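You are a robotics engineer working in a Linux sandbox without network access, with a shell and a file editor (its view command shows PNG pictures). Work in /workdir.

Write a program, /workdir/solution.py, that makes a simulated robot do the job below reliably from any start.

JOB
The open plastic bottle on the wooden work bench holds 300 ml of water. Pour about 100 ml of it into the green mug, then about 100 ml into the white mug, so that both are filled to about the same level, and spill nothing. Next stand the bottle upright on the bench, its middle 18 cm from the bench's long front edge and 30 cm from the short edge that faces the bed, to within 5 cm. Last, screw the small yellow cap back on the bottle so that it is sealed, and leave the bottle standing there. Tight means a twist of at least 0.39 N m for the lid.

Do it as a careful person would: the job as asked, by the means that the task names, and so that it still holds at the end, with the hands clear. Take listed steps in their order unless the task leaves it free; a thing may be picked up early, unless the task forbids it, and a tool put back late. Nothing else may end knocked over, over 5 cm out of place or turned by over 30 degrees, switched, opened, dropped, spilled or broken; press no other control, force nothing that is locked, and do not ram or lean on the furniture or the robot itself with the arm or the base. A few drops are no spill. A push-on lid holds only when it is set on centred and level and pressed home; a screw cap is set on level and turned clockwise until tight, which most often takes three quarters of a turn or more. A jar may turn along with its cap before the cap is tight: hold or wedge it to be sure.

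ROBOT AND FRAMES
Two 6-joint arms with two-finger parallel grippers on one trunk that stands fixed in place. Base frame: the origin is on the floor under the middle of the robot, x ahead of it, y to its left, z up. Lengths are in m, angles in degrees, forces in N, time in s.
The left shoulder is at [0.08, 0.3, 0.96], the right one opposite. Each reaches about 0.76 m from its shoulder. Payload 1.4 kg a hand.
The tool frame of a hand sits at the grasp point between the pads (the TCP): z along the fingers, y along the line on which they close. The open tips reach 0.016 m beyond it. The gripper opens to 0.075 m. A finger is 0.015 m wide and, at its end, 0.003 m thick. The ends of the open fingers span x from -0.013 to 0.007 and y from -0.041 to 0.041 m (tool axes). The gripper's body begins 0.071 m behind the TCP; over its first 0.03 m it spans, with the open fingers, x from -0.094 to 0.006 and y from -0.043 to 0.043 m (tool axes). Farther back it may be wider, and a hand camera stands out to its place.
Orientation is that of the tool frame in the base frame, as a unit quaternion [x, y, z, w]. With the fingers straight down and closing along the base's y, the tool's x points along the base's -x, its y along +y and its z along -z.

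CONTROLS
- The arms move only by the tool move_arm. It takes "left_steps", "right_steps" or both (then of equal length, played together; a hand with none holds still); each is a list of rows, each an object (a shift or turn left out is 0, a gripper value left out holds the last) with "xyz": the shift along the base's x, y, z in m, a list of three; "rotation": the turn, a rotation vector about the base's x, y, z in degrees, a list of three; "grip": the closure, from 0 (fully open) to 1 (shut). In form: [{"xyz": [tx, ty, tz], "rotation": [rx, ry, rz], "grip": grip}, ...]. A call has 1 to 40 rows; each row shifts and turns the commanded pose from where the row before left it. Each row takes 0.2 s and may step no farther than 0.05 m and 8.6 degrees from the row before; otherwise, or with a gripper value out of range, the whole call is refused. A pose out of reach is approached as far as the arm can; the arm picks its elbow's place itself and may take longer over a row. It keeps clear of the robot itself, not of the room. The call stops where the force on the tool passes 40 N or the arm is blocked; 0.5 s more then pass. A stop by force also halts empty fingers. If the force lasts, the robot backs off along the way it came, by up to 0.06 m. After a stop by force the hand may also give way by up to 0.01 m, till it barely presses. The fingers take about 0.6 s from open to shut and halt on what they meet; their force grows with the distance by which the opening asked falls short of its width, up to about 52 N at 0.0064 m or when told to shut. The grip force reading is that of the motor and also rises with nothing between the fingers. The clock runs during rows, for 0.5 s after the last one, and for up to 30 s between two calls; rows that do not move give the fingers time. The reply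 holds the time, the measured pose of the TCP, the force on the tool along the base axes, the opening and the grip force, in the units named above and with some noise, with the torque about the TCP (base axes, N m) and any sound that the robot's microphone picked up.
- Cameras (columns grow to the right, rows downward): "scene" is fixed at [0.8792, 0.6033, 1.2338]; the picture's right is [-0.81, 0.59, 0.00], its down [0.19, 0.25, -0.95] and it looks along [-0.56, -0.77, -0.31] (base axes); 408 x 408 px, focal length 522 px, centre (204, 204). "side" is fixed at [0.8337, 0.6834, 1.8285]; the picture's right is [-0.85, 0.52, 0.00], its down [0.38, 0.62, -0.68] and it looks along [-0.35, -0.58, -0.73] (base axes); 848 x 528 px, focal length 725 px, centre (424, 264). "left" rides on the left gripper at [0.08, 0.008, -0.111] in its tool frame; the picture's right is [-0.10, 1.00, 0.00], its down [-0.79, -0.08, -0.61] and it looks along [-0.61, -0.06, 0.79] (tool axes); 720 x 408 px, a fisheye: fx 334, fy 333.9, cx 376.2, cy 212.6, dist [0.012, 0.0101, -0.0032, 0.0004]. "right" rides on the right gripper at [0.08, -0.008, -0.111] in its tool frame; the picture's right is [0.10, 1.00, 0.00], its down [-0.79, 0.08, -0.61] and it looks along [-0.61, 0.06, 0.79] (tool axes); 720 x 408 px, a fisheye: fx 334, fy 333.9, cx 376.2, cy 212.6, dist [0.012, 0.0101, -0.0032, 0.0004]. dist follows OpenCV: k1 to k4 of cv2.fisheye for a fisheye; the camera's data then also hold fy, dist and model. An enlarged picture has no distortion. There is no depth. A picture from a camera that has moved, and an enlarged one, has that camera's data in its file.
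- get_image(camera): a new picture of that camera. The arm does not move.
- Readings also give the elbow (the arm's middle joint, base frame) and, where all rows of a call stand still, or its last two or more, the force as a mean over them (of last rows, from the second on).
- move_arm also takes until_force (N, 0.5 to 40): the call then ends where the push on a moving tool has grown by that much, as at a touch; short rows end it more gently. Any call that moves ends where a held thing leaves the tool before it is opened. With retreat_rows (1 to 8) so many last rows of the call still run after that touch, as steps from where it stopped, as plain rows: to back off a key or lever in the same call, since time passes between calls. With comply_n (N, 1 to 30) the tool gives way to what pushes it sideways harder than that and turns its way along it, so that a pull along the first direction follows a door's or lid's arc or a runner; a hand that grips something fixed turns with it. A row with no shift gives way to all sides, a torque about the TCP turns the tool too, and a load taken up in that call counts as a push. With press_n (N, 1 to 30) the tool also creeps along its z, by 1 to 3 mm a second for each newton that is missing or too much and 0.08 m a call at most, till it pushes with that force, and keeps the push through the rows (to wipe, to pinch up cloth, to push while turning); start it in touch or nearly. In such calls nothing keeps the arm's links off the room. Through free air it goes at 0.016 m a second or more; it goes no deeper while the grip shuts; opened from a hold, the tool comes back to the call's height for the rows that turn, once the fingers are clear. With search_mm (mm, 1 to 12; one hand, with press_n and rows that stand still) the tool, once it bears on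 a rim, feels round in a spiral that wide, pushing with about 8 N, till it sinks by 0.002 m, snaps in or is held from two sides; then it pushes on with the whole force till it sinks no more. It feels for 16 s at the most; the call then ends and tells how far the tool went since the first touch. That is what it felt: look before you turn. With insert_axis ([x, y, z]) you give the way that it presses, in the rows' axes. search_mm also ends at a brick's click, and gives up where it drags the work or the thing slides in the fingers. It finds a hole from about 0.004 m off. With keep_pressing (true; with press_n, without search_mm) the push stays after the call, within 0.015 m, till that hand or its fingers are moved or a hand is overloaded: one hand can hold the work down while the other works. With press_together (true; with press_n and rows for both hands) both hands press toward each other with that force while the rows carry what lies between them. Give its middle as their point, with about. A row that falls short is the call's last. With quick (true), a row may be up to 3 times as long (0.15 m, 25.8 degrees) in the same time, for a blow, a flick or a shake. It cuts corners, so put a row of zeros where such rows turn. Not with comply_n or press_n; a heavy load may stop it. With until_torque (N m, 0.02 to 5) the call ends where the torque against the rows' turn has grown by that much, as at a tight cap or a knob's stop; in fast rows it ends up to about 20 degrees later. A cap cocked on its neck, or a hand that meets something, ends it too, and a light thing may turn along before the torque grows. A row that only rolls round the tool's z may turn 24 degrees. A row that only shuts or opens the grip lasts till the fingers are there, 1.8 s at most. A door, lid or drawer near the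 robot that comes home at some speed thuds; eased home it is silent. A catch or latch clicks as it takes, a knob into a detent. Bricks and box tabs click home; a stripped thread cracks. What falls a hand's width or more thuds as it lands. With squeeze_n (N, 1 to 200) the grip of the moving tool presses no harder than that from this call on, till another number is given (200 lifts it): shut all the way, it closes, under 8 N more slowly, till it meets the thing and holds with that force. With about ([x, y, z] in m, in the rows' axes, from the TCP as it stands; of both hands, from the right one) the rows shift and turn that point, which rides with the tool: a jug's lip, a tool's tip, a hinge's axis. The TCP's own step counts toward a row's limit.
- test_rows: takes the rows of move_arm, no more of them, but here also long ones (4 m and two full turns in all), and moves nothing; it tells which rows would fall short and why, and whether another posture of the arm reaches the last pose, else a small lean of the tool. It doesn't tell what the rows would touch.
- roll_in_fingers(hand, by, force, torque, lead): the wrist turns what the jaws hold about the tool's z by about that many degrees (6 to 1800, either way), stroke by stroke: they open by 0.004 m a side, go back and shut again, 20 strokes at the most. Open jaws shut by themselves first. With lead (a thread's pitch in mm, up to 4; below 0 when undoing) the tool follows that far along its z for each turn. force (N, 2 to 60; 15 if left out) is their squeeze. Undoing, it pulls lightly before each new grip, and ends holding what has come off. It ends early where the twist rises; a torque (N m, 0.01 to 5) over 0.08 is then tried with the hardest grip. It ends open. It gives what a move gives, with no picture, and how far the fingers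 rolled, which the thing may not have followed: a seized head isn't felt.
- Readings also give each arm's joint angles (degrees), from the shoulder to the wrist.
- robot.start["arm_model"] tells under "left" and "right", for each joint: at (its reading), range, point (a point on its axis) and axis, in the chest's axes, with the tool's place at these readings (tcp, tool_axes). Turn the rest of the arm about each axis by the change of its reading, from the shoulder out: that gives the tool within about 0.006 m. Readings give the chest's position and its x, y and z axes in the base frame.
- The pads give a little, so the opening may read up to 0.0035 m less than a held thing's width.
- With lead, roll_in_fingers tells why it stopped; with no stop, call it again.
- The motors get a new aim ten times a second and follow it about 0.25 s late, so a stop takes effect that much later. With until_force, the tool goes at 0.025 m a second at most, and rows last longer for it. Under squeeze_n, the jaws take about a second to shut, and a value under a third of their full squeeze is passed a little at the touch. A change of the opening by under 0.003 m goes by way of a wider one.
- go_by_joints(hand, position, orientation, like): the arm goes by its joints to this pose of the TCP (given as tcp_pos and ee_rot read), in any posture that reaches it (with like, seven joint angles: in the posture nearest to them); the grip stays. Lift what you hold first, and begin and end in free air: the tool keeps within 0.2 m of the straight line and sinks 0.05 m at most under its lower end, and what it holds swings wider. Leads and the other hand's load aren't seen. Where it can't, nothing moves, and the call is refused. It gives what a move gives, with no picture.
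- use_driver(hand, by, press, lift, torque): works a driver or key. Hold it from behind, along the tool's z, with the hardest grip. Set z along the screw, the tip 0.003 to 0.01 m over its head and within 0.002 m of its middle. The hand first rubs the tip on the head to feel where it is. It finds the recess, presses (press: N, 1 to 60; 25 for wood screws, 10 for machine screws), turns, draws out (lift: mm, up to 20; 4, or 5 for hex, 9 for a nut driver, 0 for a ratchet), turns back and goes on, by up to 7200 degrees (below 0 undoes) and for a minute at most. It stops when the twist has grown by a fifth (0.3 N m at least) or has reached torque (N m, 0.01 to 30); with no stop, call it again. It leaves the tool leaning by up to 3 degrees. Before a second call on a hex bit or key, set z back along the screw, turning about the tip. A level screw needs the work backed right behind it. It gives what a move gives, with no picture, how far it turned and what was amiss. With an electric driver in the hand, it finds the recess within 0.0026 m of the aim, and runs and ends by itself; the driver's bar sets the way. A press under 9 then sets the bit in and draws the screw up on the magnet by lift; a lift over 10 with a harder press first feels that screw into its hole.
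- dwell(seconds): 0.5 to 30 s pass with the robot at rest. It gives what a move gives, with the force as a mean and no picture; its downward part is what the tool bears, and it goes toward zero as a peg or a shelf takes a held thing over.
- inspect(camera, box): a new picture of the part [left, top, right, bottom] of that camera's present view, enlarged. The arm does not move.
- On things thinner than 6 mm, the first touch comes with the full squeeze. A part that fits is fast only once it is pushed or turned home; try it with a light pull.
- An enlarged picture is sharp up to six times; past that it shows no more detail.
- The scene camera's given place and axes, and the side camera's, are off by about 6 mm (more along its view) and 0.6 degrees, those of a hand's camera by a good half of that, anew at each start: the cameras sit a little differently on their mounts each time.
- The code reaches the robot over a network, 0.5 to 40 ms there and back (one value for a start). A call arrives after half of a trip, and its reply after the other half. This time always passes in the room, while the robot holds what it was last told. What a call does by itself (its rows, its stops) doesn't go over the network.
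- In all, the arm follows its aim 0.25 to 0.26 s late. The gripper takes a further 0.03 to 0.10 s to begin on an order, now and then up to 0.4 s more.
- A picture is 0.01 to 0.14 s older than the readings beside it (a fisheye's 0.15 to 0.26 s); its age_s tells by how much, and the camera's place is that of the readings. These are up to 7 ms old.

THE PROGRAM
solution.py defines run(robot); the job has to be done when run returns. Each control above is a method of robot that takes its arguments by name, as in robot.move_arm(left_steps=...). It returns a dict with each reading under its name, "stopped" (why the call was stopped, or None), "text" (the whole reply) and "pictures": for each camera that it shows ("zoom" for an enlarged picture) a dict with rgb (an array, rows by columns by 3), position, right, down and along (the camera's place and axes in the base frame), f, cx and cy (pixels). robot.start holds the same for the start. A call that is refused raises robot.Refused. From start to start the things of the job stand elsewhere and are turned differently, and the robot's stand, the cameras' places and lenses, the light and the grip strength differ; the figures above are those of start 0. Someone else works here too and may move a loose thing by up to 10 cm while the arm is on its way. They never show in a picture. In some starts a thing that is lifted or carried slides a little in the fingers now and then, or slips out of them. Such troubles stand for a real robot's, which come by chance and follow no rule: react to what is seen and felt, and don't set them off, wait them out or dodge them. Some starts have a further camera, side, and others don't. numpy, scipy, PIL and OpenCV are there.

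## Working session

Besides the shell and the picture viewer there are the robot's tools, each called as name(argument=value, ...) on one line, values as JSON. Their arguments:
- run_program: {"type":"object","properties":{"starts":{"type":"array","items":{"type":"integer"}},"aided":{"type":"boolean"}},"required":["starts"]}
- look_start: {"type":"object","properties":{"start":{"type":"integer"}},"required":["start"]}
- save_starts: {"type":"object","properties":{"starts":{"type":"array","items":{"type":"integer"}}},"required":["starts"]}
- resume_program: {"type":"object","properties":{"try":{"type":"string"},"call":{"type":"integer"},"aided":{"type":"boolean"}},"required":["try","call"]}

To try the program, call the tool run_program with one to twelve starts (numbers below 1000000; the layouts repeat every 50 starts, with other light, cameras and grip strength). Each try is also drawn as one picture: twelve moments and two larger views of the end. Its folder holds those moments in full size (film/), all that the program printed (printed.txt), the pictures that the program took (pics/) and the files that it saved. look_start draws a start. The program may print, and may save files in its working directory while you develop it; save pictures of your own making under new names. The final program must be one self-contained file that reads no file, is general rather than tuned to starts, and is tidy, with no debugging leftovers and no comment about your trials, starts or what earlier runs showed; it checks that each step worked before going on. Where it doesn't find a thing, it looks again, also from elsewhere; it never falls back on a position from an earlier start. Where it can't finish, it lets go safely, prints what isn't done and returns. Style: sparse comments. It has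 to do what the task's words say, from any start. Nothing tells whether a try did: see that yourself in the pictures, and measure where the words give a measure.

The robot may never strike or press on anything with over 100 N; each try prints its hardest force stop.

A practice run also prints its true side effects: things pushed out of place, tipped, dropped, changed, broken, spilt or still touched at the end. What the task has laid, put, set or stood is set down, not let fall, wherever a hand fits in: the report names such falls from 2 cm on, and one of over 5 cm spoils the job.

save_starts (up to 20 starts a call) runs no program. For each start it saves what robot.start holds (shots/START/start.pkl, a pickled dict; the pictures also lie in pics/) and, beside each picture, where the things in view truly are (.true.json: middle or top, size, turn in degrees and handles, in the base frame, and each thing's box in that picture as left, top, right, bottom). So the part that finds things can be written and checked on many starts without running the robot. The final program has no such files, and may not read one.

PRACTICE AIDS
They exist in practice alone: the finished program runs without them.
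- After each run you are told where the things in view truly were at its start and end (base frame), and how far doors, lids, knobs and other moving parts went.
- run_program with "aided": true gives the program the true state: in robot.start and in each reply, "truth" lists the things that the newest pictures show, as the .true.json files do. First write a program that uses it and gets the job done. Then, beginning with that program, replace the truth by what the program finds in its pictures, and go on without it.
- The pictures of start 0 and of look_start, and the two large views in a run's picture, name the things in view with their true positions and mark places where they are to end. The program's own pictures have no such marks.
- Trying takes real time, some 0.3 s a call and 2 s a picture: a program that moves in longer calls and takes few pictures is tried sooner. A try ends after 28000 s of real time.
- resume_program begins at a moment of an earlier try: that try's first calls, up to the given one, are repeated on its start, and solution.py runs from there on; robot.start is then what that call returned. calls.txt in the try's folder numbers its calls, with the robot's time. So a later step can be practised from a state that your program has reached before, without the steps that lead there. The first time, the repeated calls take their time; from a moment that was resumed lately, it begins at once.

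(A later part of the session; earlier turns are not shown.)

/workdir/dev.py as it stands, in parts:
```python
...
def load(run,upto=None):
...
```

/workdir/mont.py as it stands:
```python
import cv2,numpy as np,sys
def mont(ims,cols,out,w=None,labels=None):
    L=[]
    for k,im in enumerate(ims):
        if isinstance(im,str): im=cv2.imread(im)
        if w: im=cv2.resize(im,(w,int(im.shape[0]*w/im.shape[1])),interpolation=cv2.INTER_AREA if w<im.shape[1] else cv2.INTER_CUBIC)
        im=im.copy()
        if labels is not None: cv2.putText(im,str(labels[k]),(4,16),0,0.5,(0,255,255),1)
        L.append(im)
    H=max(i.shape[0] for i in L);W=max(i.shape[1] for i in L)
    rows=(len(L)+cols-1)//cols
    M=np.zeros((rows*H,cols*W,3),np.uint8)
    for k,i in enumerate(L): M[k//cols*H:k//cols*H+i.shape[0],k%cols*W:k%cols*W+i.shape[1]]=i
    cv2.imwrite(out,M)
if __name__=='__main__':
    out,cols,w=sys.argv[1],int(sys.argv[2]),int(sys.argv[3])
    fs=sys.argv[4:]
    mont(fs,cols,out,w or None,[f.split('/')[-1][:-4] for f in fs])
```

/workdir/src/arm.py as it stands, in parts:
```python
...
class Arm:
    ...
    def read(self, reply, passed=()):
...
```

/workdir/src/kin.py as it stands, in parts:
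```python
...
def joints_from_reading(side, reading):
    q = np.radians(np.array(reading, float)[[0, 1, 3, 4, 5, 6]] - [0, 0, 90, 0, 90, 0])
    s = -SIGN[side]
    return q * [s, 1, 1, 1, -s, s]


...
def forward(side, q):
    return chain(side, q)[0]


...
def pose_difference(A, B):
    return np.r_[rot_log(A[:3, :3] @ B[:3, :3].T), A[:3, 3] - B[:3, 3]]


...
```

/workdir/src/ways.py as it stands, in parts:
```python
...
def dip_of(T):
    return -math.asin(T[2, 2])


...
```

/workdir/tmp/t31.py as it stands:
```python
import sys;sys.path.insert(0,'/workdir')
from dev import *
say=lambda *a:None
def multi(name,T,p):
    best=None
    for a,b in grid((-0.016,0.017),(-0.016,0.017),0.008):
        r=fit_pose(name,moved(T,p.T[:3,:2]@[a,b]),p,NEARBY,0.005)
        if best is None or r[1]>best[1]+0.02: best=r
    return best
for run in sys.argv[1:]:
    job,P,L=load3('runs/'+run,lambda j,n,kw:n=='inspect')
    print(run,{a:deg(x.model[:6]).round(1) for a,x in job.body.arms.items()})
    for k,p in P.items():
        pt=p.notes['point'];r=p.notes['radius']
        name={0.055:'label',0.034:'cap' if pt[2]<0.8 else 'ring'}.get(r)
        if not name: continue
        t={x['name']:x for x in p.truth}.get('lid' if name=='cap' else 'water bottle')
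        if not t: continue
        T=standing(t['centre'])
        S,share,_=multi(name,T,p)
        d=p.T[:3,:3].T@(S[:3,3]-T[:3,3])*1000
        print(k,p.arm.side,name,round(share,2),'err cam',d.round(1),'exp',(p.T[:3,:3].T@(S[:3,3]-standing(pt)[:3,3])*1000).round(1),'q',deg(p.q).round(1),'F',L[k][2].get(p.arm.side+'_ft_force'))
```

```bash
cd /workdir; cat > tmp/t32.py <<'E'
import sys;sys.path.insert(0,'/workdir')
from dev import *
L=pickle.load(open(sys.argv[1]+'/log.pkl','rb'));a,b=int(sys.argv[2]),int(sys.argv[3]);side=sys.argv[4]
for k in range(a,b+1):
    n,kw,o=L[k]
    if n=='move_arm' and side+'_steps' in kw:
        q=joints_from_reading(side,o[side+'_joint angles']);aim=o['notes']['aim'][side]
        print(k,len(kw[side+'_steps']),'aim',deg(aim).round(1),'q-aim',deg(q-aim).round(1),'dT',(pose_difference(forward(side,q),forward(side,aim))*[57,57,57,1000,1000,1000]).round(1),o['notes']['tool'][side][:3,3].round(4),round(deg(dip_of(o['notes']['tool'][side])),1))
E
python3 tmp/t32.py runs/022_start11 104 118 right; python3 tmp/t32.py runs/022_start29 106 116 left; python3 tmp/t32.py runs/022_start2 212 228 right;python3 tmp/t32.py runs/022_start11 275 290 right
```

```text
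104 4 aim [ 13.1  52.5 -44.1  48.9  31.9 -37.6] q-aim [ 0.1 -0.8  0.5 -0.1 -0.5  0.4] dT [-0.2 -0.2 -0.5 -0.9 -0.7  4.2] [ 0.606 -0.113  0.929] 47.0
106 4 aim [ 15.4  63.9 -51.6  43.6  38.  -44.3] q-aim [-0.2 -2.   2.6 -0.8 -0.5  0.5] dT [-0.2 -0.  -0.8 -2.  -3.7  5.5] [ 0.626 -0.074  0.875] 42.1
108 3 aim [ 17.1  72.4 -57.2  39.7  42.5 -49.3] q-aim [-0.3 -1.2  1.8 -1.  -0.3  0.3] dT [-0.  -0.3 -0.6  1.4 -3.5  3.7] [ 0.636 -0.043  0.831] 38.0
111 15 aim [ 18.1  82.8 -69.2  40.5  42.  -48.1] q-aim [-0.2 -3.3  5.5 -3.1  0.1 -0.1] dT [ 0.4 -0.9 -0.1  1.4 -1.4  7.9] [ 0.643 -0.029  0.795] 37.4
112 1 aim [ 18.5  83.4 -68.5  39.7  41.5 -47.7] q-aim [-0.3 -2.6  5.1 -1.8  0.5 -0.5] dT [ 0.1  0.4  0.3 -3.2 -3.3  0.9] [ 0.636 -0.028  0.779] 38.5
113 1 aim [ 18.5  82.8 -69.3  38.9  41.4 -47.4] q-aim [-0.2 -2.6  7.  -3.4  0.2 -0.3] dT [-0.2  0.7  0.1 -4.5 -3.5 -9.3] [ 0.641 -0.026  0.783] 37.8
114 1 aim [ 18.4  82.1 -69.5  39.5  41.6 -47.3] q-aim [-0.1 -3.   4.9 -2.4 -0.  -0.4] dT [ 0.  -0.9  0.2  0.4 -1.2  6.5] [ 0.647 -0.024  0.806] 36.9
115 1 aim [ 18.3  83.5 -68.8  39.8  41.6 -47.4] q-aim [-0.  -1.4  3.3 -1.5  0.1 -0.3] dT [-0.1  0.1  0.2 -1.9 -1.1 -2.7] [ 0.638 -0.027  0.777] 38.6
116 1 aim [ 18.2  82.7 -69.8  40.1  42.1 -47.7] q-aim [ 0.1 -2.3  4.8 -2.5 -0.3  0.1] dT [-0.2 -0.1 -0.1 -1.4 -0.3 -0.6] [ 0.643 -0.025  0.793] 37.6
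117 1 aim [ 18.2  83.2 -69.2  40.2  42.2 -47.8] q-aim [ 0.  -2.5  3.5 -2.  -0.3  0.1] dT [ 0.1 -0.9 -0.2  1.7  0.5  8.2] [ 0.642 -0.025  0.793] 37.6
106 2 aim [-17.7  71.8 -53.2  23.7 -26.8  23.8] q-aim [ 0.2 -0.4 -0.6  0.5  0.3 -0.2] dT [-0.  -0.4  0.5  2.3  2.4  6.8] [0.679 0.047 0.834] 39.9
109 15 aim [-18.   82.3 -66.1  25.9 -26.6  23.5] q-aim [ 0.2 -0.8 -0.1  0.   0.2  0.1] dT [-0.1 -0.9  0.3  3.6  1.8 10.2] [0.691 0.039 0.801] 39.3
110 1 aim [-18.4  83.3 -65.4  25.6 -26.7  23.5] q-aim [ 0.2  1.8 -4.7  2.8  0.3  0.1] dT [ 0.2 -0.2  0.4  3.3  2.7  4.7] [0.683 0.037 0.78 ] 41.1
111 1 aim [-18.3  82.6 -66.3  26.  -27.1  23.6] q-aim [ 0.2  2.5 -4.9  2.9  0.3  0.1] dT [ 0.4  0.4  0.4  1.2  3.2 -2.3] [0.685 0.035 0.787] 40.5
112 1 aim [-18.2  82.4 -66.7  26.3 -27.1  23.6] q-aim [ 0.1  2.2 -2.9  1.6 -0.   0.1] dT [ 0.3  0.9  0.  -1.2  1.8 -9.9] [0.684 0.035 0.785] 40.4
113 1 aim [-18.1  81.8 -67.   26.6 -26.7  23.6] q-aim [ 0.1  3.7 -6.3  3.7 -0.5  0.1] dT [ 0.1  1.1 -0.3 -1.8  0.8 -8.2] [0.685 0.034 0.793] 40.1
114 1 aim [-18.   82.4 -66.8  26.4 -26.3  23.7] q-aim [ 0.   1.8 -1.3  1.2 -0.3  0. ] dT [  0.4   1.7  -0.2  -4.9   1.1 -14.7] [0.682 0.037 0.779] 41.3
115 1 aim [-17.9  81.1 -67.3  26.1 -26.4  23.6] q-aim [ 0.   1.  -3.2  2.  -0.1  0.1] dT [-0.1 -0.2 -0.1  1.  -0.2  5.2] [0.694 0.033 0.817] 38.1
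212 2 aim [ 33.2  70.7 -48.1  19.2  26.7 -21. ] q-aim [-0.2 -0.4 -0.5  1.  -0.1 -0.3] dT [-0.2 -0.1 -0.2  1.7 -2.6  5.2] [0.584 0.109 0.833] 36.1
215 13 aim [ 33.6  80.1 -58.7  20.2  26.4 -20.7] q-aim [-0.1 -1.1  0.7 -0.1  0.2 -0.2] dT [ 0.3 -0.5  0.1  1.6 -0.6  8.2] [0.59  0.122 0.797] 35.6
216 1 aim [ 34.   80.7 -58.1  19.3  26.1 -20.4] q-aim [-0.1  0.5 -2.1  1.5  0.3 -0.3] dT [ 0.2 -0.3  0.3  2.1  0.4  5.6] [0.588 0.125 0.787] 36.1
217 1 aim [ 33.8  80.4 -58.1  20.1  26.3 -20.5] q-aim [ 0.1  0.3 -0.1 -0.3  0.1 -0.2] dT [ 0.1 -0.2  0.3 -0.2  0.9 -2.1] [0.585 0.123 0.781] 36.6
218 1 aim [ 33.7  79.7 -58.5  20.4  26.3 -20.4] q-aim [-0.   1.1 -0.1 -0.1  0.1  0. ] dT [ -0.5   0.8   0.   -2.4  -1.6 -12.1] [0.585 0.123 0.782] 36.7
219 1 aim [ 33.6  79.1 -58.9  20.4  26.4 -20.7] q-aim [ 0.1  2.1 -2.6  1.7 -0.   0.2] dT [-0.6  1.1  0.  -2.4  0.3 -9.8] [0.588 0.126 0.793] 36.1
220 1 aim [ 33.4  79.5 -58.7  20.5  26.5 -21.1] q-aim [ 0.2  1.  -0.2 -0.2 -0.1  0.6] dT [-0.2  0.9 -0.2 -2.7  0.6 -9.8] [0.587 0.124 0.787] 36.2
221 1 aim [ 33.3  78.6 -58.8  20.6  26.5 -21.3] q-aim [ 0.3  1.   0.4 -0.3 -0.1  0.1] dT [ -0.6   0.9   0.1  -4.4   0.6 -13. ] [0.588 0.124 0.794] 35.9
223 4 aim [ 33.6  81.6 -60.2  20.2  26.4 -20.8] q-aim [ 0.1 -0.  -1.2  0.6 -0.1 -0.1] dT [ 0.2 -0.7  0.1  1.9  2.   7. ] [0.591 0.126 0.791] 35.5
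224 1 aim [ 33.5  82.  -59.8  20.2  26.5 -20.7] q-aim [ 0.2 -0.  -1.3  0.7 -0.1 -0.1] dT [ 0.3 -0.7  0.2  1.1  3.3  7.4] [0.589 0.125 0.783] 36.2
225 1 aim [ 33.4  82.1 -59.8  20.2  26.6 -20.6] q-aim [ 0.2  0.1 -1.6  0.9 -0.2 -0.2] dT [ 0.1 -0.7  0.2  1.1  3.2  6.9] [0.589 0.125 0.783] 36.2
226 1 aim [ 33.2  82.  -59.8  20.1  26.7 -20.6] q-aim [ 0.3  0.2 -1.7  1.1 -0.3 -0.2] dT [ 0.  -0.7  0.1  1.2  3.1  7.1] [0.589 0.124 0.783] 36.3
227 2 aim [ 33.2  82.  -59.8  20.1  26.7 -20.6] q-aim [ 0.2  1.1 -2.9  2.  -0.  -0.2] dT [-0.1 -0.1  0.2  0.2  2.1  3. ] [0.588 0.123 0.779] 36.6
228 4 aim [ 33.3  76.3 -56.1  21.6  26.7 -21. ] q-aim [ 0.2  1.  -0.4  0.3  0.   0.1] dT [ -0.5   0.9   0.2  -3.4   0.3 -10.1] [0.584 0.12  0.803] 36.8
275 3 aim [ 16.6  71.3 -53.8  35.9  44.2 -48.5] q-aim [-0.1 -0.5 -0.3  0.4 -0.4  0.3] dT [-0.1 -0.3 -0.5  1.9 -1.6  6.3] [ 0.638 -0.042  0.834] 36.1
278 9 aim [ 17.7  78.3 -58.6  32.9  43.6 -47.2] q-aim [-0.1 -1.6  2.  -1.1  0.1  0. ] dT [ 0.3 -0.6 -0.   0.5 -0.4  6.6] [ 0.642 -0.029  0.793] 35.6
279 1 aim [ 18.   78.8 -58.2  32.1  43.3 -47. ] q-aim [-0.2 -0.6  0.7 -0.5  0.4 -0.2] dT [ 0.4 -0.3  0.1  1.  -1.4  3.3] [ 0.641 -0.026  0.784] 35.8
280 1 aim [ 18.   78.4 -58.7  32.8  43.2 -46.9] q-aim [-0.2 -0.4  0.4 -0.2  0.5 -0.3] dT [ 0.4 -0.3  0.2  0.9 -1.3  3. ] [ 0.641 -0.026  0.789] 35.8
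282 2 aim [ 17.6  80.  -59.3  31.9  43.6 -47.3] q-aim [-0.  -0.4 -1.1  0.6  0.1 -0. ] dT [ 0.3 -0.8  0.   3.2  0.8 10.3] [ 0.644 -0.025  0.785] 35.5
283 1 aim [ 17.6  81.4 -58.9  31.7  43.3 -47.4] q-aim [-0.1 -0.7 -1.3  0.7  0.5  0.1] dT [ 0.8 -1.   0.1  4.7  1.3 14.7] [ 0.641 -0.026  0.772] 36.1
284 1 aim [ 17.6  81.  -59.   31.9  43.3 -47.6] q-aim [-0.1  0.3 -2.4  1.4  0.6  0.3] dT [ 0.7 -0.3  0.1  2.6  1.6  9.8] [ 0.641 -0.027  0.772] 36.1
285 1 aim [ 17.6  80.8 -59.1  32.1  43.2 -47.8] q-aim [-0.2  0.5 -2.3  1.   0.9  0.4] dT [ 1.  -0.2  0.1  3.   1.2  7.9] [ 0.641 -0.026  0.773] 35.9
286 1 aim [ 17.6  80.5 -59.2  32.4  43.  -47.9] q-aim [-0.1  0.7 -2.1  0.7  1.1  0.1] dT [ 1.1 -0.3  0.5  2.1  2.5  6.1] [ 0.641 -0.027  0.772] 36.0
287 1 aim [ 17.6  80.3 -59.3  32.6  42.7 -47.6] q-aim [ 0.1  0.6 -1.7  0.5  1.2  0. ] dT [ 1.1 -0.1  0.8  0.1  4.2  3.9] [ 0.641 -0.027  0.773] 36.1
288 1 aim [ 17.6  80.1 -59.4  32.6  42.6 -47.5] q-aim [-0.   0.7 -1.2  0.4  1.3 -0.2] dT [ 0.9  0.1  0.8 -1.   2.6  0.5] [ 0.64  -0.027  0.772] 36.2
289 2 aim [ 17.6  80.1 -59.4  32.6  42.6 -47.5] q-aim [-0.  -0.1 -0.7  0.6  0.5 -0.1] dT [ 0.4 -0.1  0.3  0.2  0.9  4.6] [ 0.642 -0.029  0.777] 36.6
290 4 aim [ 17.2  76.2 -58.5  35.2  43.9 -47.8] q-aim [ 0.1  2.  -1.5  1.3 -0.3  0. ] dT [ -0.7   1.6  -0.1  -3.9  -0.7 -14.6] [ 0.636 -0.031  0.791] 37.1
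```

```bash
cd /workdir; python3 tmp/t31.py 022_start16 022_start21 022_start30 022_start38 022_start45 | cut -c1-130 | sed 's/ exp \[[^]]*\]//; s/ F N.*//'
```

```text
022_start16 {'left': array([-0.7,  0.2,  0.1, -0.4,  2.7, -3.3]), 'right': array([ 0.5, -0.4,  0.4,  3.3, -1.9, -3.2])}
42 left label 1.0 err cam [0.8 3.6 0.8] q [-29.8  15.   68.2 -67.2  -3.4   3.7]
44 left label 0.92 err cam [0.2 3.1 0.5] q [-30.   25.6  59.8 -68.9  -3.3   3.7]
84 left label 0.88 err cam [ 0.3  4.6 -1. ] q [-43.2  18.2  59.4 -54.9  -3.1   3.4]
86 left label 0.89 err cam [0.7 4.  0.3] q [-43.2  27.9  51.6 -56.4  -3.1   3.3]
103 right cap 0.99 err cam [-0.7  1.7  3.9] q [ 23.4  58.2 -30.8  24.7  37.3 -36.8]
108 right cap 0.31 err cam [-0.4  7.4 -4.7] q [ 24.8  64.8 -34.1  20.8  37.1 -36. ]
120 right ring 0.72 err cam [-0.5  2.1 -0.5] q [ 28.8   3.   10.7  29.9  24.5 -19.1]
122 right ring 0.72 err cam [-0.9  2.9  0.4] q [ 28.5   3.   14.7  25.5  24.6 -19.2]
130 right ring 0.66 err cam [-1.9  4.1 -3.2] q [ 28.3   3.9  17.6  22.6  24.5 -19.5]
134 right ring 0.66 err cam [-0.9  2.1  2.2] q [ 22.2  22.4  -9.1  59.7  48.2 -68.5]
147 right ring 0.69 err cam [0.3 1.1 5.3] q [ 22.6  21.9  -8.5  59.   48.1 -67.9]
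161 right ring 0.86 err cam [2.1 2.5 5.1] q [ 22.7  21.7  -7.7  58.7  48.  -67.9]
174 right ring 0.77 err cam [2.1 3.5 8. ] q [ 22.8  20.7  -6.3  57.4  48.  -67.4]
022_start21 {'left': array([-0.1,  0.4, -0. ,  0.7,  0.4, -5.3]), 'right': array([ 0. , -0.2, -0.2,  2.6, -2. ,  2.5])}
42 left label 0.98 err cam [-0.2  1.6  2.3] q [-28.3  19.3  58.8 -63.5   0.5   4.9]
44 left label 0.89 err cam [-0.1  0.9  2.1] q [-28.2  29.4  50.  -64.3   0.4   5. ]
125 right label 0.86 err cam [-1.8  2.1 -1.6] q [  9.5  55.4 -24.2  36.5  67.3 -71.3]
129 right label 0.83 err cam [-2.1  3.  -1.3] q [ 14.   58.3 -22.8  25.1  66.2 -63.1]
146 left cap 0.78 err cam [ 0.1 -2.8  0. ] q [-17.6  64.3 -40.2  16.8  -0.3   5.1]
149 left cap 0.45 err cam [ 1.  -4.7 14.1] q [-18.2  71.2 -43.3  11.9  -0.    4.9]
160 left ring 0.77 err cam [1.5 1.  4.5] q [-30.6  37.7 -34.2  37.1  -0.4   5.5]
163 left ring 0.64 err cam [ 2.3  3.7 -2.1] q [-30.7  37.2 -29.3  33.   -0.2   5.2]
170 left ring 0.75 err cam [ 2.5  2.3 -2.6] q [-30.7  36.5 -24.8  30.2  -0.2   5.1]
174 left ring 0.59 err cam [ 0.7  2.4 -3.7] q [-35.9  41.6 -34.5  38.8  24.9 -20.4]
191 left ring 0.67 err cam [ 0.1  1.4 -3.2] q [-36.2  40.6 -32.7  38.   25.4 -20.7]
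207 left ring 0.7 err cam [-0.5  1.8 -1.5] q [-36.3  40.5 -32.3  37.8  25.  -20.4]
219 left ring 0.61 err cam [-0.3  1.7 -3.2] q [-36.3  40.1 -31.8  37.7  25.3 -20.5]
231 left ring 0.62 err cam [-0.3  2.4 -3.8] q [-36.5  40.1 -31.6  37.5  25.5 -20.6]
022_start30 {'left': array([-0.6,  0.5,  0.1, -0.3,  2.2,  2.2]), 'right': array([ 0.7,  0.3, -0. , -1.8, -1.6,  2.8])}
45 left label 0.91 err cam [-1.1  3.   2.1] q [-37.3  40.4  17.3 -42.6 -16.5   1.9]
48 left label 0.83 err cam [-1.7  1.6  2.4] q [-39.1  50.2   6.2 -40.6 -15.5   1.8]
86 right label 0.94 err cam [ 0.7  2.9 -2.9] q [ 21.4  22.2  50.4 -47.7  16.9  -9.5]
88 right label 0.91 err cam [ 1.   1.5 -3. ] q [ 23.1  31.2  43.  -48.8  15.9  -9. ]
101 left cap 0.82 err cam [-1.7 -1.4  0.6] q [-16.2  68.8 -46.2  17.9 -29.2  19.1]
104 left cap 0.29 err cam [-2.1 -4.9  4.2] q [-17.2  77.9 -54.1  16.5 -29.1  19.7]
115 left ring 0.73 err cam [0.6 1.9 3.1] q [-30.1  30.9 -20.7  29.7 -27.   17.9]
117 left ring 0.8 err cam [1.2 2.1 2.9] q [-30.   31.  -17.4  26.2 -27.1  17.9]
127 left ring 0.66 err cam [1.9 1.4 4.2] q [-29.9  32.3 -15.2  24.7 -27.1  18.2]
131 left ring 0.73 err cam [-0.1  2.   4.3] q [-38.   32.4 -18.4  27.4   6.1  -9.8]
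148 left ring 0.61 err cam [-0.6  3.2 -2.6] q [-37.7  33.2 -17.9  27.    5.8  -9.8]
162 left ring 0.61 err cam [-0.5  2.3  3.1] q [-37.7  33.  -17.4  26.9   5.9  -9.6]
174 left ring 0.66 err cam [-0.3  2.7  2.7] q [-37.5  32.9 -17.5  26.9   5.5  -9.7]
187 left ring 0.61 err cam [0.  9.  2.4] q [-37.6  32.7 -16.7  26.3   5.5  -9.5]
199 left ring 0.58 err cam [-0.9  3.4 -3.2] q [-37.6  32.8 -17.1  26.7   5.7  -9.8]
022_start38 {'left': array([ 0.1,  0.2, -0.1,  2. , -0.3, -2.2]), 'right': array([ 0.1, -0.1,  0.1,  0.3, -1. , -0. ])}
42 left label 0.91 err cam [0.8 2.2 0.9] q [ -9.   12.7  66.5 -62.2 -34.   13.2]
44 left label 0.86 err cam [0.2 1.8 1. ] q [-13.2  23.1  60.2 -66.8 -30.4  12. ]
86 right label 1.0 err cam [ 0.2  1.  -1.1] q [ 60.9  32.5  19.9   4.9 -61.4  55.1]
89 right label 0.88 err cam [ 0.1  1.1 -0.2] q [ 55.7  37.9  19.9  -7.3 -58.6  46.4]
104 left cap 0.8 err cam [ 0.8 -0.8  4. ] q [-12.6  62.2 -38.9  32.8 -37.6  46.8]
107 left cap 0.55 err cam [ 1.8 -2.6 20.6] q [-14.2  68.8 -42.3  28.3 -37.1  45.9]
118 left ring 0.77 err cam [-0.2  2.1  0.8] q [-28.1  28.  -23.1  50.1 -36.9  45. ]
120 left ring 0.8 err cam [1.1 1.5 2.9] q [-28.1  27.8 -18.3  46.1 -36.9  45. ]
126 left ring 0.86 err cam [2.4 2.6 1. ] q [-28.1  27.9 -15.1  42.8 -35.7  45.2]
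130 left ring 0.8 err cam [ 0.8  3.6 -3.9] q [-31.5  20.3  -1.   25.2 -21.7  23.5]
141 left ring 0.88 err cam [0.4 2.7 1. ] q [-31.4  20.   -0.3  24.9 -21.8  23.8]
152 left ring 0.75 err cam [ 0.3  3.4 -5.1] q [-31.3  20.1  -0.2  25.1 -22.1  23.4]
162 left ring 0.78 err cam [-0.6  5.1 -6.2] q [-31.3  19.5   0.4  24.9 -21.7  23.6]
172 left ring 0.77 err cam [-0.9  3.1 -3.5] q [-31.3  19.2   0.6  25.  -21.8  23.7]
182 left ring 0.78 err cam [-1.2  3.5 -1.7] q [-31.2  19.1   1.1  24.5 -21.9  23.8]
192 left ring 0.78 err cam [-1.6  4.2 -5.4] q [-31.4  19.1   1.3  24.3 -21.8  23.6]
205 left ring 0.77 err cam [-1.8  3.9 -6.3] q [-31.3  18.8   1.4  24.7 -21.9  24. ]
022_start45 {'left': array([-0.7,  0.2, -0. , -4.6,  2.8, -2.1]), 'right': array([ 0.4, -0.3,  0.1,  2.2, -1.7,  1.3])}
45 left label 0.88 err cam [-2.1  2.4  0.4] q [-44.   29.1  40.4 -49.7  -5.3   2.3]
48 left label 0.62 err cam [-3.8  1.6  1. ] q [-45.1  38.7  30.8 -49.   -4.3   2.6]
85 left label 0.89 err cam [-3.   3.  -0.4] q [-47.7  19.6  55.7 -48.   10.1  -3.4]
87 left label 0.89 err cam [-3.1  2.3 -1.2] q [-47.1  29.2  47.4 -48.6   9.7  -3.4]
104 right cap 0.99 err cam [-2.1 -0.3  4. ] q [ 23.6  59.5 -33.7  27.   37.2 -41.3]
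107 right cap 0.98 err cam [-1.6 -0.4  3.3] q [ 24.9  66.7 -37.7  22.9  37.2 -40.5]
119 right ring 0.64 err cam [-2.8  0.9  1.7] q [ 26.    6.7   5.5  38.3  33.3 -34.5]
122 right ring 0.73 err cam [-2.5 -0.5  1.9] q [ 26.    7.8   9.4  32.8  33.3 -34.5]
132 right ring 0.75 err cam [-2.2  1.7 -1.9] q [ 25.9   8.6  12.2  30.5  32.8 -34.7]
136 right ring 0.61 err cam [-3.7  1.3 -3.1] q [ 22.6  23.3  -9.9  60.5  48.1 -72.7]
148 right ring 0.69 err cam [-2.6  1.3 -2.4] q [ 22.9  23.   -9.3  59.8  47.9 -72.3]
160 right ring 0.69 err cam [-2.6  1.4 -2.8] q [ 23.   22.5  -8.5  59.1  47.8 -71.9]
174 right ring 0.72 err cam [-2.4  1.  -1. ] q [ 23.   22.8  -9.   59.7  47.9 -72.3]
186 right ring 0.72 err cam [-2.5  1.4 -1.5] q [ 23.   22.8  -8.6  59.1  47.9 -71.8]
```

```bash
cd /workdir; for s in 45 2 11 16 21 29 30 38; do echo == $s; grep -E "^(hover|press|seat)" runs/022_start$s/say.txt | cut -c1-200; grep -B2 -A1 "  gap" runs/022_start$s/say.txt | python3 -c "
import sys,re,numpy as np
t=sys.stdin.read().split('--\n')
for b in t:
    l=b.strip().split('\n')
    v=lambda s,i:np.array(re.findall(r'\[([^\]]*)\]',s)[i].replace(',',' ').split(),float)
    try:
        tr=v(l[3],1);print('  ring',((v(l[0],1)-[*tr[:2],.76])*1000).round(1),l[0].split()[-2],'cap',((v(l[1],1)-tr+[0,0,.0065])*1000).round(1),l[1].split()[-2],l[2].split()[-1],tr[2])
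    except Exception as e: print(l)
"; grep "  turn" runs/022_start$s/say.txt | tail -1; done
```

```text
== 45
hover [ 0.418  -0.0476  0.974 ] <[0.416, -0.048, 0.982] 0 -96> <[0.415, -0.048, 0.867] 0 168>
press [ 0.4165 -0.0501  0.9674] <[0.414, -0.051, 0.974] 1 -96> <[0.415, -0.048, 0.867] 0 168>
seat 0.0 0.007 [ 0.4169 -0.0497  0.9663] <[0.415, -0.05, 0.973] 0 -96> <[0.415, -0.05, 0.867] 0 167>
  ring [ 0.5  6.2 -1.4] 0.4688 cap [ 1.7 -0.8 -0.3] 0.8375 0.2063 0.973
  ring [ 0.6  5.4 -0.9] 0.5781 cap [ 1.4 -1.1  0.2] 0.775 0.2055 0.972
  ring [ 0.4  5.8 -1.1] 0.5469 cap [ 1.5 -1.2 -0.4] 0.9375 0.2049 0.972
  ring [ 1.1  6.7 -1.4] 0.5781 cap [ 1.9  0.7 -0.7] 0.875 0.2041 0.971
  ring [ 0.3  9.  -1.8] 0.6406 cap [2.  0.3 0.1] 0.95 0.2039 0.97
  turn 4 26 0.6371 [ 0.6667 -0.6076] 0.0302 <[0.409, -0.05, 0.971] 2 -4> <[0.412, -0.051, 0.867] 2 161>
== 2
hover [0.4159 0.0542 0.9777] <[0.414, 0.054, 0.98] 0 -87> <[0.416, 0.054, 0.867] 0 -132>
press [0.4169 0.0551 0.9782] <[0.414, 0.054, 0.979] 1 -87> <[0.416, 0.054, 0.866] 0 -132>
seat 0.0 0.0082 [0.4191 0.0541 0.967 ] <[0.417, 0.054, 0.973] 0 -86> <[0.416, 0.054, 0.867] 0 -132>
  ring [1.1 1.2 2.2] 0.625 cap [ 1.4 -1.9  1.8] 0.7625 0.2057 0.973
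  ring [-0.3  5.   1. ] 0.6406 cap [ 1.4 -3.1  2.5] 0.6875 0.2059 0.972
  ring [-0.4  5.7  1.2] 0.7188 cap [ 1.  -1.5  1.7] 0.7875 0.205 0.972
  ring [-0.4  4.7  0.9] 0.75 cap [ 0.7 -1.4  1.5] 0.8125 0.2042 0.971
  ring [0.8 6.1 0.9] 0.8125 cap [1.6 0.4 0.7] 0.925 0.2035 0.971
  turn 4 11 0.6537 [ 0.7152 -0.5921] 0.0304 <[0.408, 0.054, 0.971] 3 6> <[0.413, 0.052, 0.867] 3 -136>
== 11
hover [ 0.4646 -0.0952  0.9752] <[0.463, -0.094, 0.987] 0 -111> <[0.463, -0.095, 0.866] 0 -62>
press [ 0.4611 -0.0971  0.9688] <[0.459, -0.095, 0.98] 2 -111> <[0.463, -0.095, 0.866] 0 -62>
seat 0.0 0.0072 [ 0.4617 -0.0988  0.9665] <[0.461, -0.098, 0.973] 0 -111> <[0.46, -0.098, 0.867] 0 -62>
  ring [ 2.7  5.3 -1. ] 0.6875 cap [ 3.2  0.5 -0.6] 0.8625 0.2062 0.973
  ring [ 1.   6.3 -1.5] 0.6875 cap [ 1.7 -0.1 -0.4] 1.0 0.2057 0.972
  ring [ 1.2  6.2 -1.4] 0.7188 cap [ 1.8 -0.3 -1. ] 0.9625 0.2049 0.972
  ring [ 1.2  5.5 -1.2] 0.7188 cap [ 1.8 -0.3 -0.8] 0.95 0.2041 0.971
  ring [ 2.6  6.2 -1. ] 0.7031 cap [ 3.1  0.4 -0.3] 1.0 0.2034 0.97
  turn 4 6 0.6496 [ 0.7775 -0.5217] 0.0302 <[0.458, -0.099, 0.97] 1 -15> <[0.459, -0.1, 0.867] 1 -63>
== 16
hover [ 0.4189 -0.0479  0.9789] <[0.417, -0.047, 0.982] 0 -105> <[0.417, -0.048, 0.867] 0 -78>
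press [ 0.4183 -0.048   0.976 ] <[0.416, -0.047, 0.979] 0 -105> <[0.417, -0.048, 0.867] 0 -78>
seat 0.0 0.007 [ 0.4176 -0.0496  0.969 ] <[0.416, -0.049, 0.973] 0 -105> <[0.416, -0.049, 0.867] 0 -78>
  ring [-0.4  4.2  1.3] 0.6875 cap [ 0.9 -2.2  2.1] 0.7625 0.2064 0.973
  ring [-0.6  6.2  0.6] 0.6875 cap [ 0.9 -1.   1.9] 0.725 0.2058 0.972
  ring [-0.4  4.8  1.8] 0.875 cap [ 0.7 -1.2  1.9] 0.8 0.2048 0.972
  ring [-0.4  5.   2.3] 0.7969 cap [ 0.3 -0.2  2.3] 0.8125 0.2039 0.971
  turn 3 46 0.7444 [ 0.8318 -0.657 ] 0.0304 <[0.408, -0.046, 0.971] 3 -14> <[0.413, -0.049, 0.868] 3 -81>
== 21
hover [0.5646 0.0053 0.978 ] <[0.563, 0.005, 0.985] 1 -102> <[0.561, 0.006, 0.867] 0 -171>
press [0.5616 0.007  0.9673] <[0.56, 0.006, 0.973] 0 -102> <[0.56, 0.006, 0.867] 0 -170>
seat 0.0 0.0087 [0.5615 0.0068 0.9649] <[0.56, 0.006, 0.973] 0 -102> <[0.56, 0.006, 0.867] 0 -169>
  ring [-2.8  1.5  2.1] 0.6562 cap [11.9 -0.6 -4. ] 0.4125 0.2031 0.973
  ring [-1.1  1.2  1.2] 0.625 cap [12.9 -0.8 -5.3] 0.5875 0.2025 0.973
  ring [-1.   1.3  1.7] 0.6875 cap [10.7  0.  -3.5] 0.5625 0.2024 0.972
  ring [-3.1  0.7  1.9] 0.6094 cap [ 8.  -0.5 -3.1] 0.5 0.2016 0.971
  ring [-3.5  0.8  2.9] 0.6094 cap [ 7.1 -0.2 -1.5] 0.5125 0.201 0.97
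  turn 4 29 0.6453 [ 0.7353 -0.5552] 0.0304 <[0.562, 0.006, 0.97] 0 -3> <[0.562, 0.006, 0.867] 0 -168>
== 29
hover [ 0.5119 -0.0486  0.9803] <[0.511, -0.051, 0.983] 0 -91> <[0.51, -0.049, 0.866] 0 32>
press [ 0.5089 -0.0465  0.9706] <[0.509, -0.048, 0.973] 0 -92> <[0.509, -0.048, 0.867] 0 32>
seat 0.0 0.009 [ 0.5114 -0.044   0.9682] <[0.51, -0.048, 0.973] 0 -92> <[0.509, -0.048, 0.867] 0 31>
  ring [0.3 0.9 4.2] 0.6094 cap [12.4 -1.5 -1.4] 0.3875 0.2035 0.973
  ring [0.8 1.2 4.4] 0.6562 cap [14.9 -2.8 -1.4] 0.425 0.2028 0.972
  ring [1.9 0.3 4.6] 0.5781 cap [17.2 -2.3 -2. ] 0.3875 0.2022 0.972
  ring [0.8 0.9 3.9] 0.5312 cap [13.5 -1.2 -1.7] 0.425 0.2016 0.971
  ring [0.7 0.7 4.1] 0.5781 cap [15.1 -2.9 -1.8] 0.4375 0.2008 0.97
  turn 4 11 0.6285 [ 0.7419 -0.5152] 0.03 <[0.511, -0.048, 0.97] 0 4> <[0.511, -0.047, 0.867] 0 31>
== 30
hover [ 0.5198 -0.0471  0.9783] <[0.518, -0.045, 0.985] 0 -101> <[0.516, -0.044, 0.867] 0 51>
press [ 0.5156 -0.0437  0.9674] <[0.515, -0.042, 0.973] 0 -101> <[0.515, -0.043, 0.867] 0 51>
seat 0.0 0.0073 [ 0.5159 -0.0435  0.9671] <[0.515, -0.042, 0.973] 0 -101> <[0.515, -0.043, 0.867] 0 51>
  ring [ 4.2 -2.9  1.4] 0.6875 cap [10.  -5.1 -1.8] 0.35 0.2043 0.973
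  ring [ 3.3 -1.8  1.9] 0.6094 cap [ 7.2 -4.7 -0.2] 0.475 0.204 0.972
  ring [ 3.9 -1.5  1.8] 0.6094 cap [ 7.6 -4.3 -0.6] 0.5375 0.2036 0.972
  ring [ 2.8 -1.3  2.3] 0.6406 cap [ 9.1 -5.7 -0.5] 0.5 0.2027 0.971
  ring [ 3.  -2.4  2.2] 0.5781 cap [ 5.2 -4.   0.1] 0.5625 0.2027 0.971
  ring [ 2.5 -1.7  2.3] 0.5625 cap [ 8.7 -6.5 -0.6] 0.575 0.2015 0.97
  turn 5 17 0.6266 [ 0.7281 -0.5251] 0.0304 <[0.515, -0.04, 0.97] 0 -3> <[0.515, -0.041, 0.867] 0 51>
== 38
hover [ 0.4661 -0.0001  0.9764] <[0.464, 0.002, 0.982] 1 -103> <[0.465, 0.002, 0.867] 0 -60>
press [0.4669 0.0025 0.9685] <[0.465, 0.004, 0.973] 0 -103> <[0.465, 0.003, 0.867] 0 -60>
seat 0.0 0.0069 [0.4681 0.0025 0.9681] <[0.466, 0.003, 0.973] 1 -104> <[0.465, 0.003, 0.867] 0 -60>
  ring [-1.   3.3  3.9] 0.7656 cap [-0.4  3.   2.1] 0.65 0.2051 0.973
  ring [ 1.7 -1.   2.7] 0.875 cap [ 5.4 -6.9 -0.7] 0.3625 0.2039 0.973
  ring [-1.9  3.3  3.9] 0.75 cap [ 0.5 -1.6  1. ] 0.4125 0.2034 0.972
  ring [-2.3  4.7  5.7] 0.7656 cap [ 1.7 -4.9  1.5] 0.4 0.2028 0.972
  ring [-1.4  2.4  3.4] 0.7656 cap [ 6.  -8.8 -1.7] 0.6 0.202 0.972
  ring [0.1 0.7 3.6] 0.7969 cap [ 5.1 -6.9  0.1] 0.4875 0.2021 0.971
  ring [-1.9  3.7  4.6] 0.7812 cap [ 0.3 -0.8  1.5] 0.425 0.2022 0.971
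  ring [-1.4  4.6  4.4] 0.7656 cap [-1.1  4.6  2. ] 0.8 0.2024 0.971
  turn 7 26 0.6791 [ 0.7745 -0.5836] 0.0301 <[0.462, 0.003, 0.971] 1 -6> <[0.464, 0.003, 0.867] 1 -60>
```

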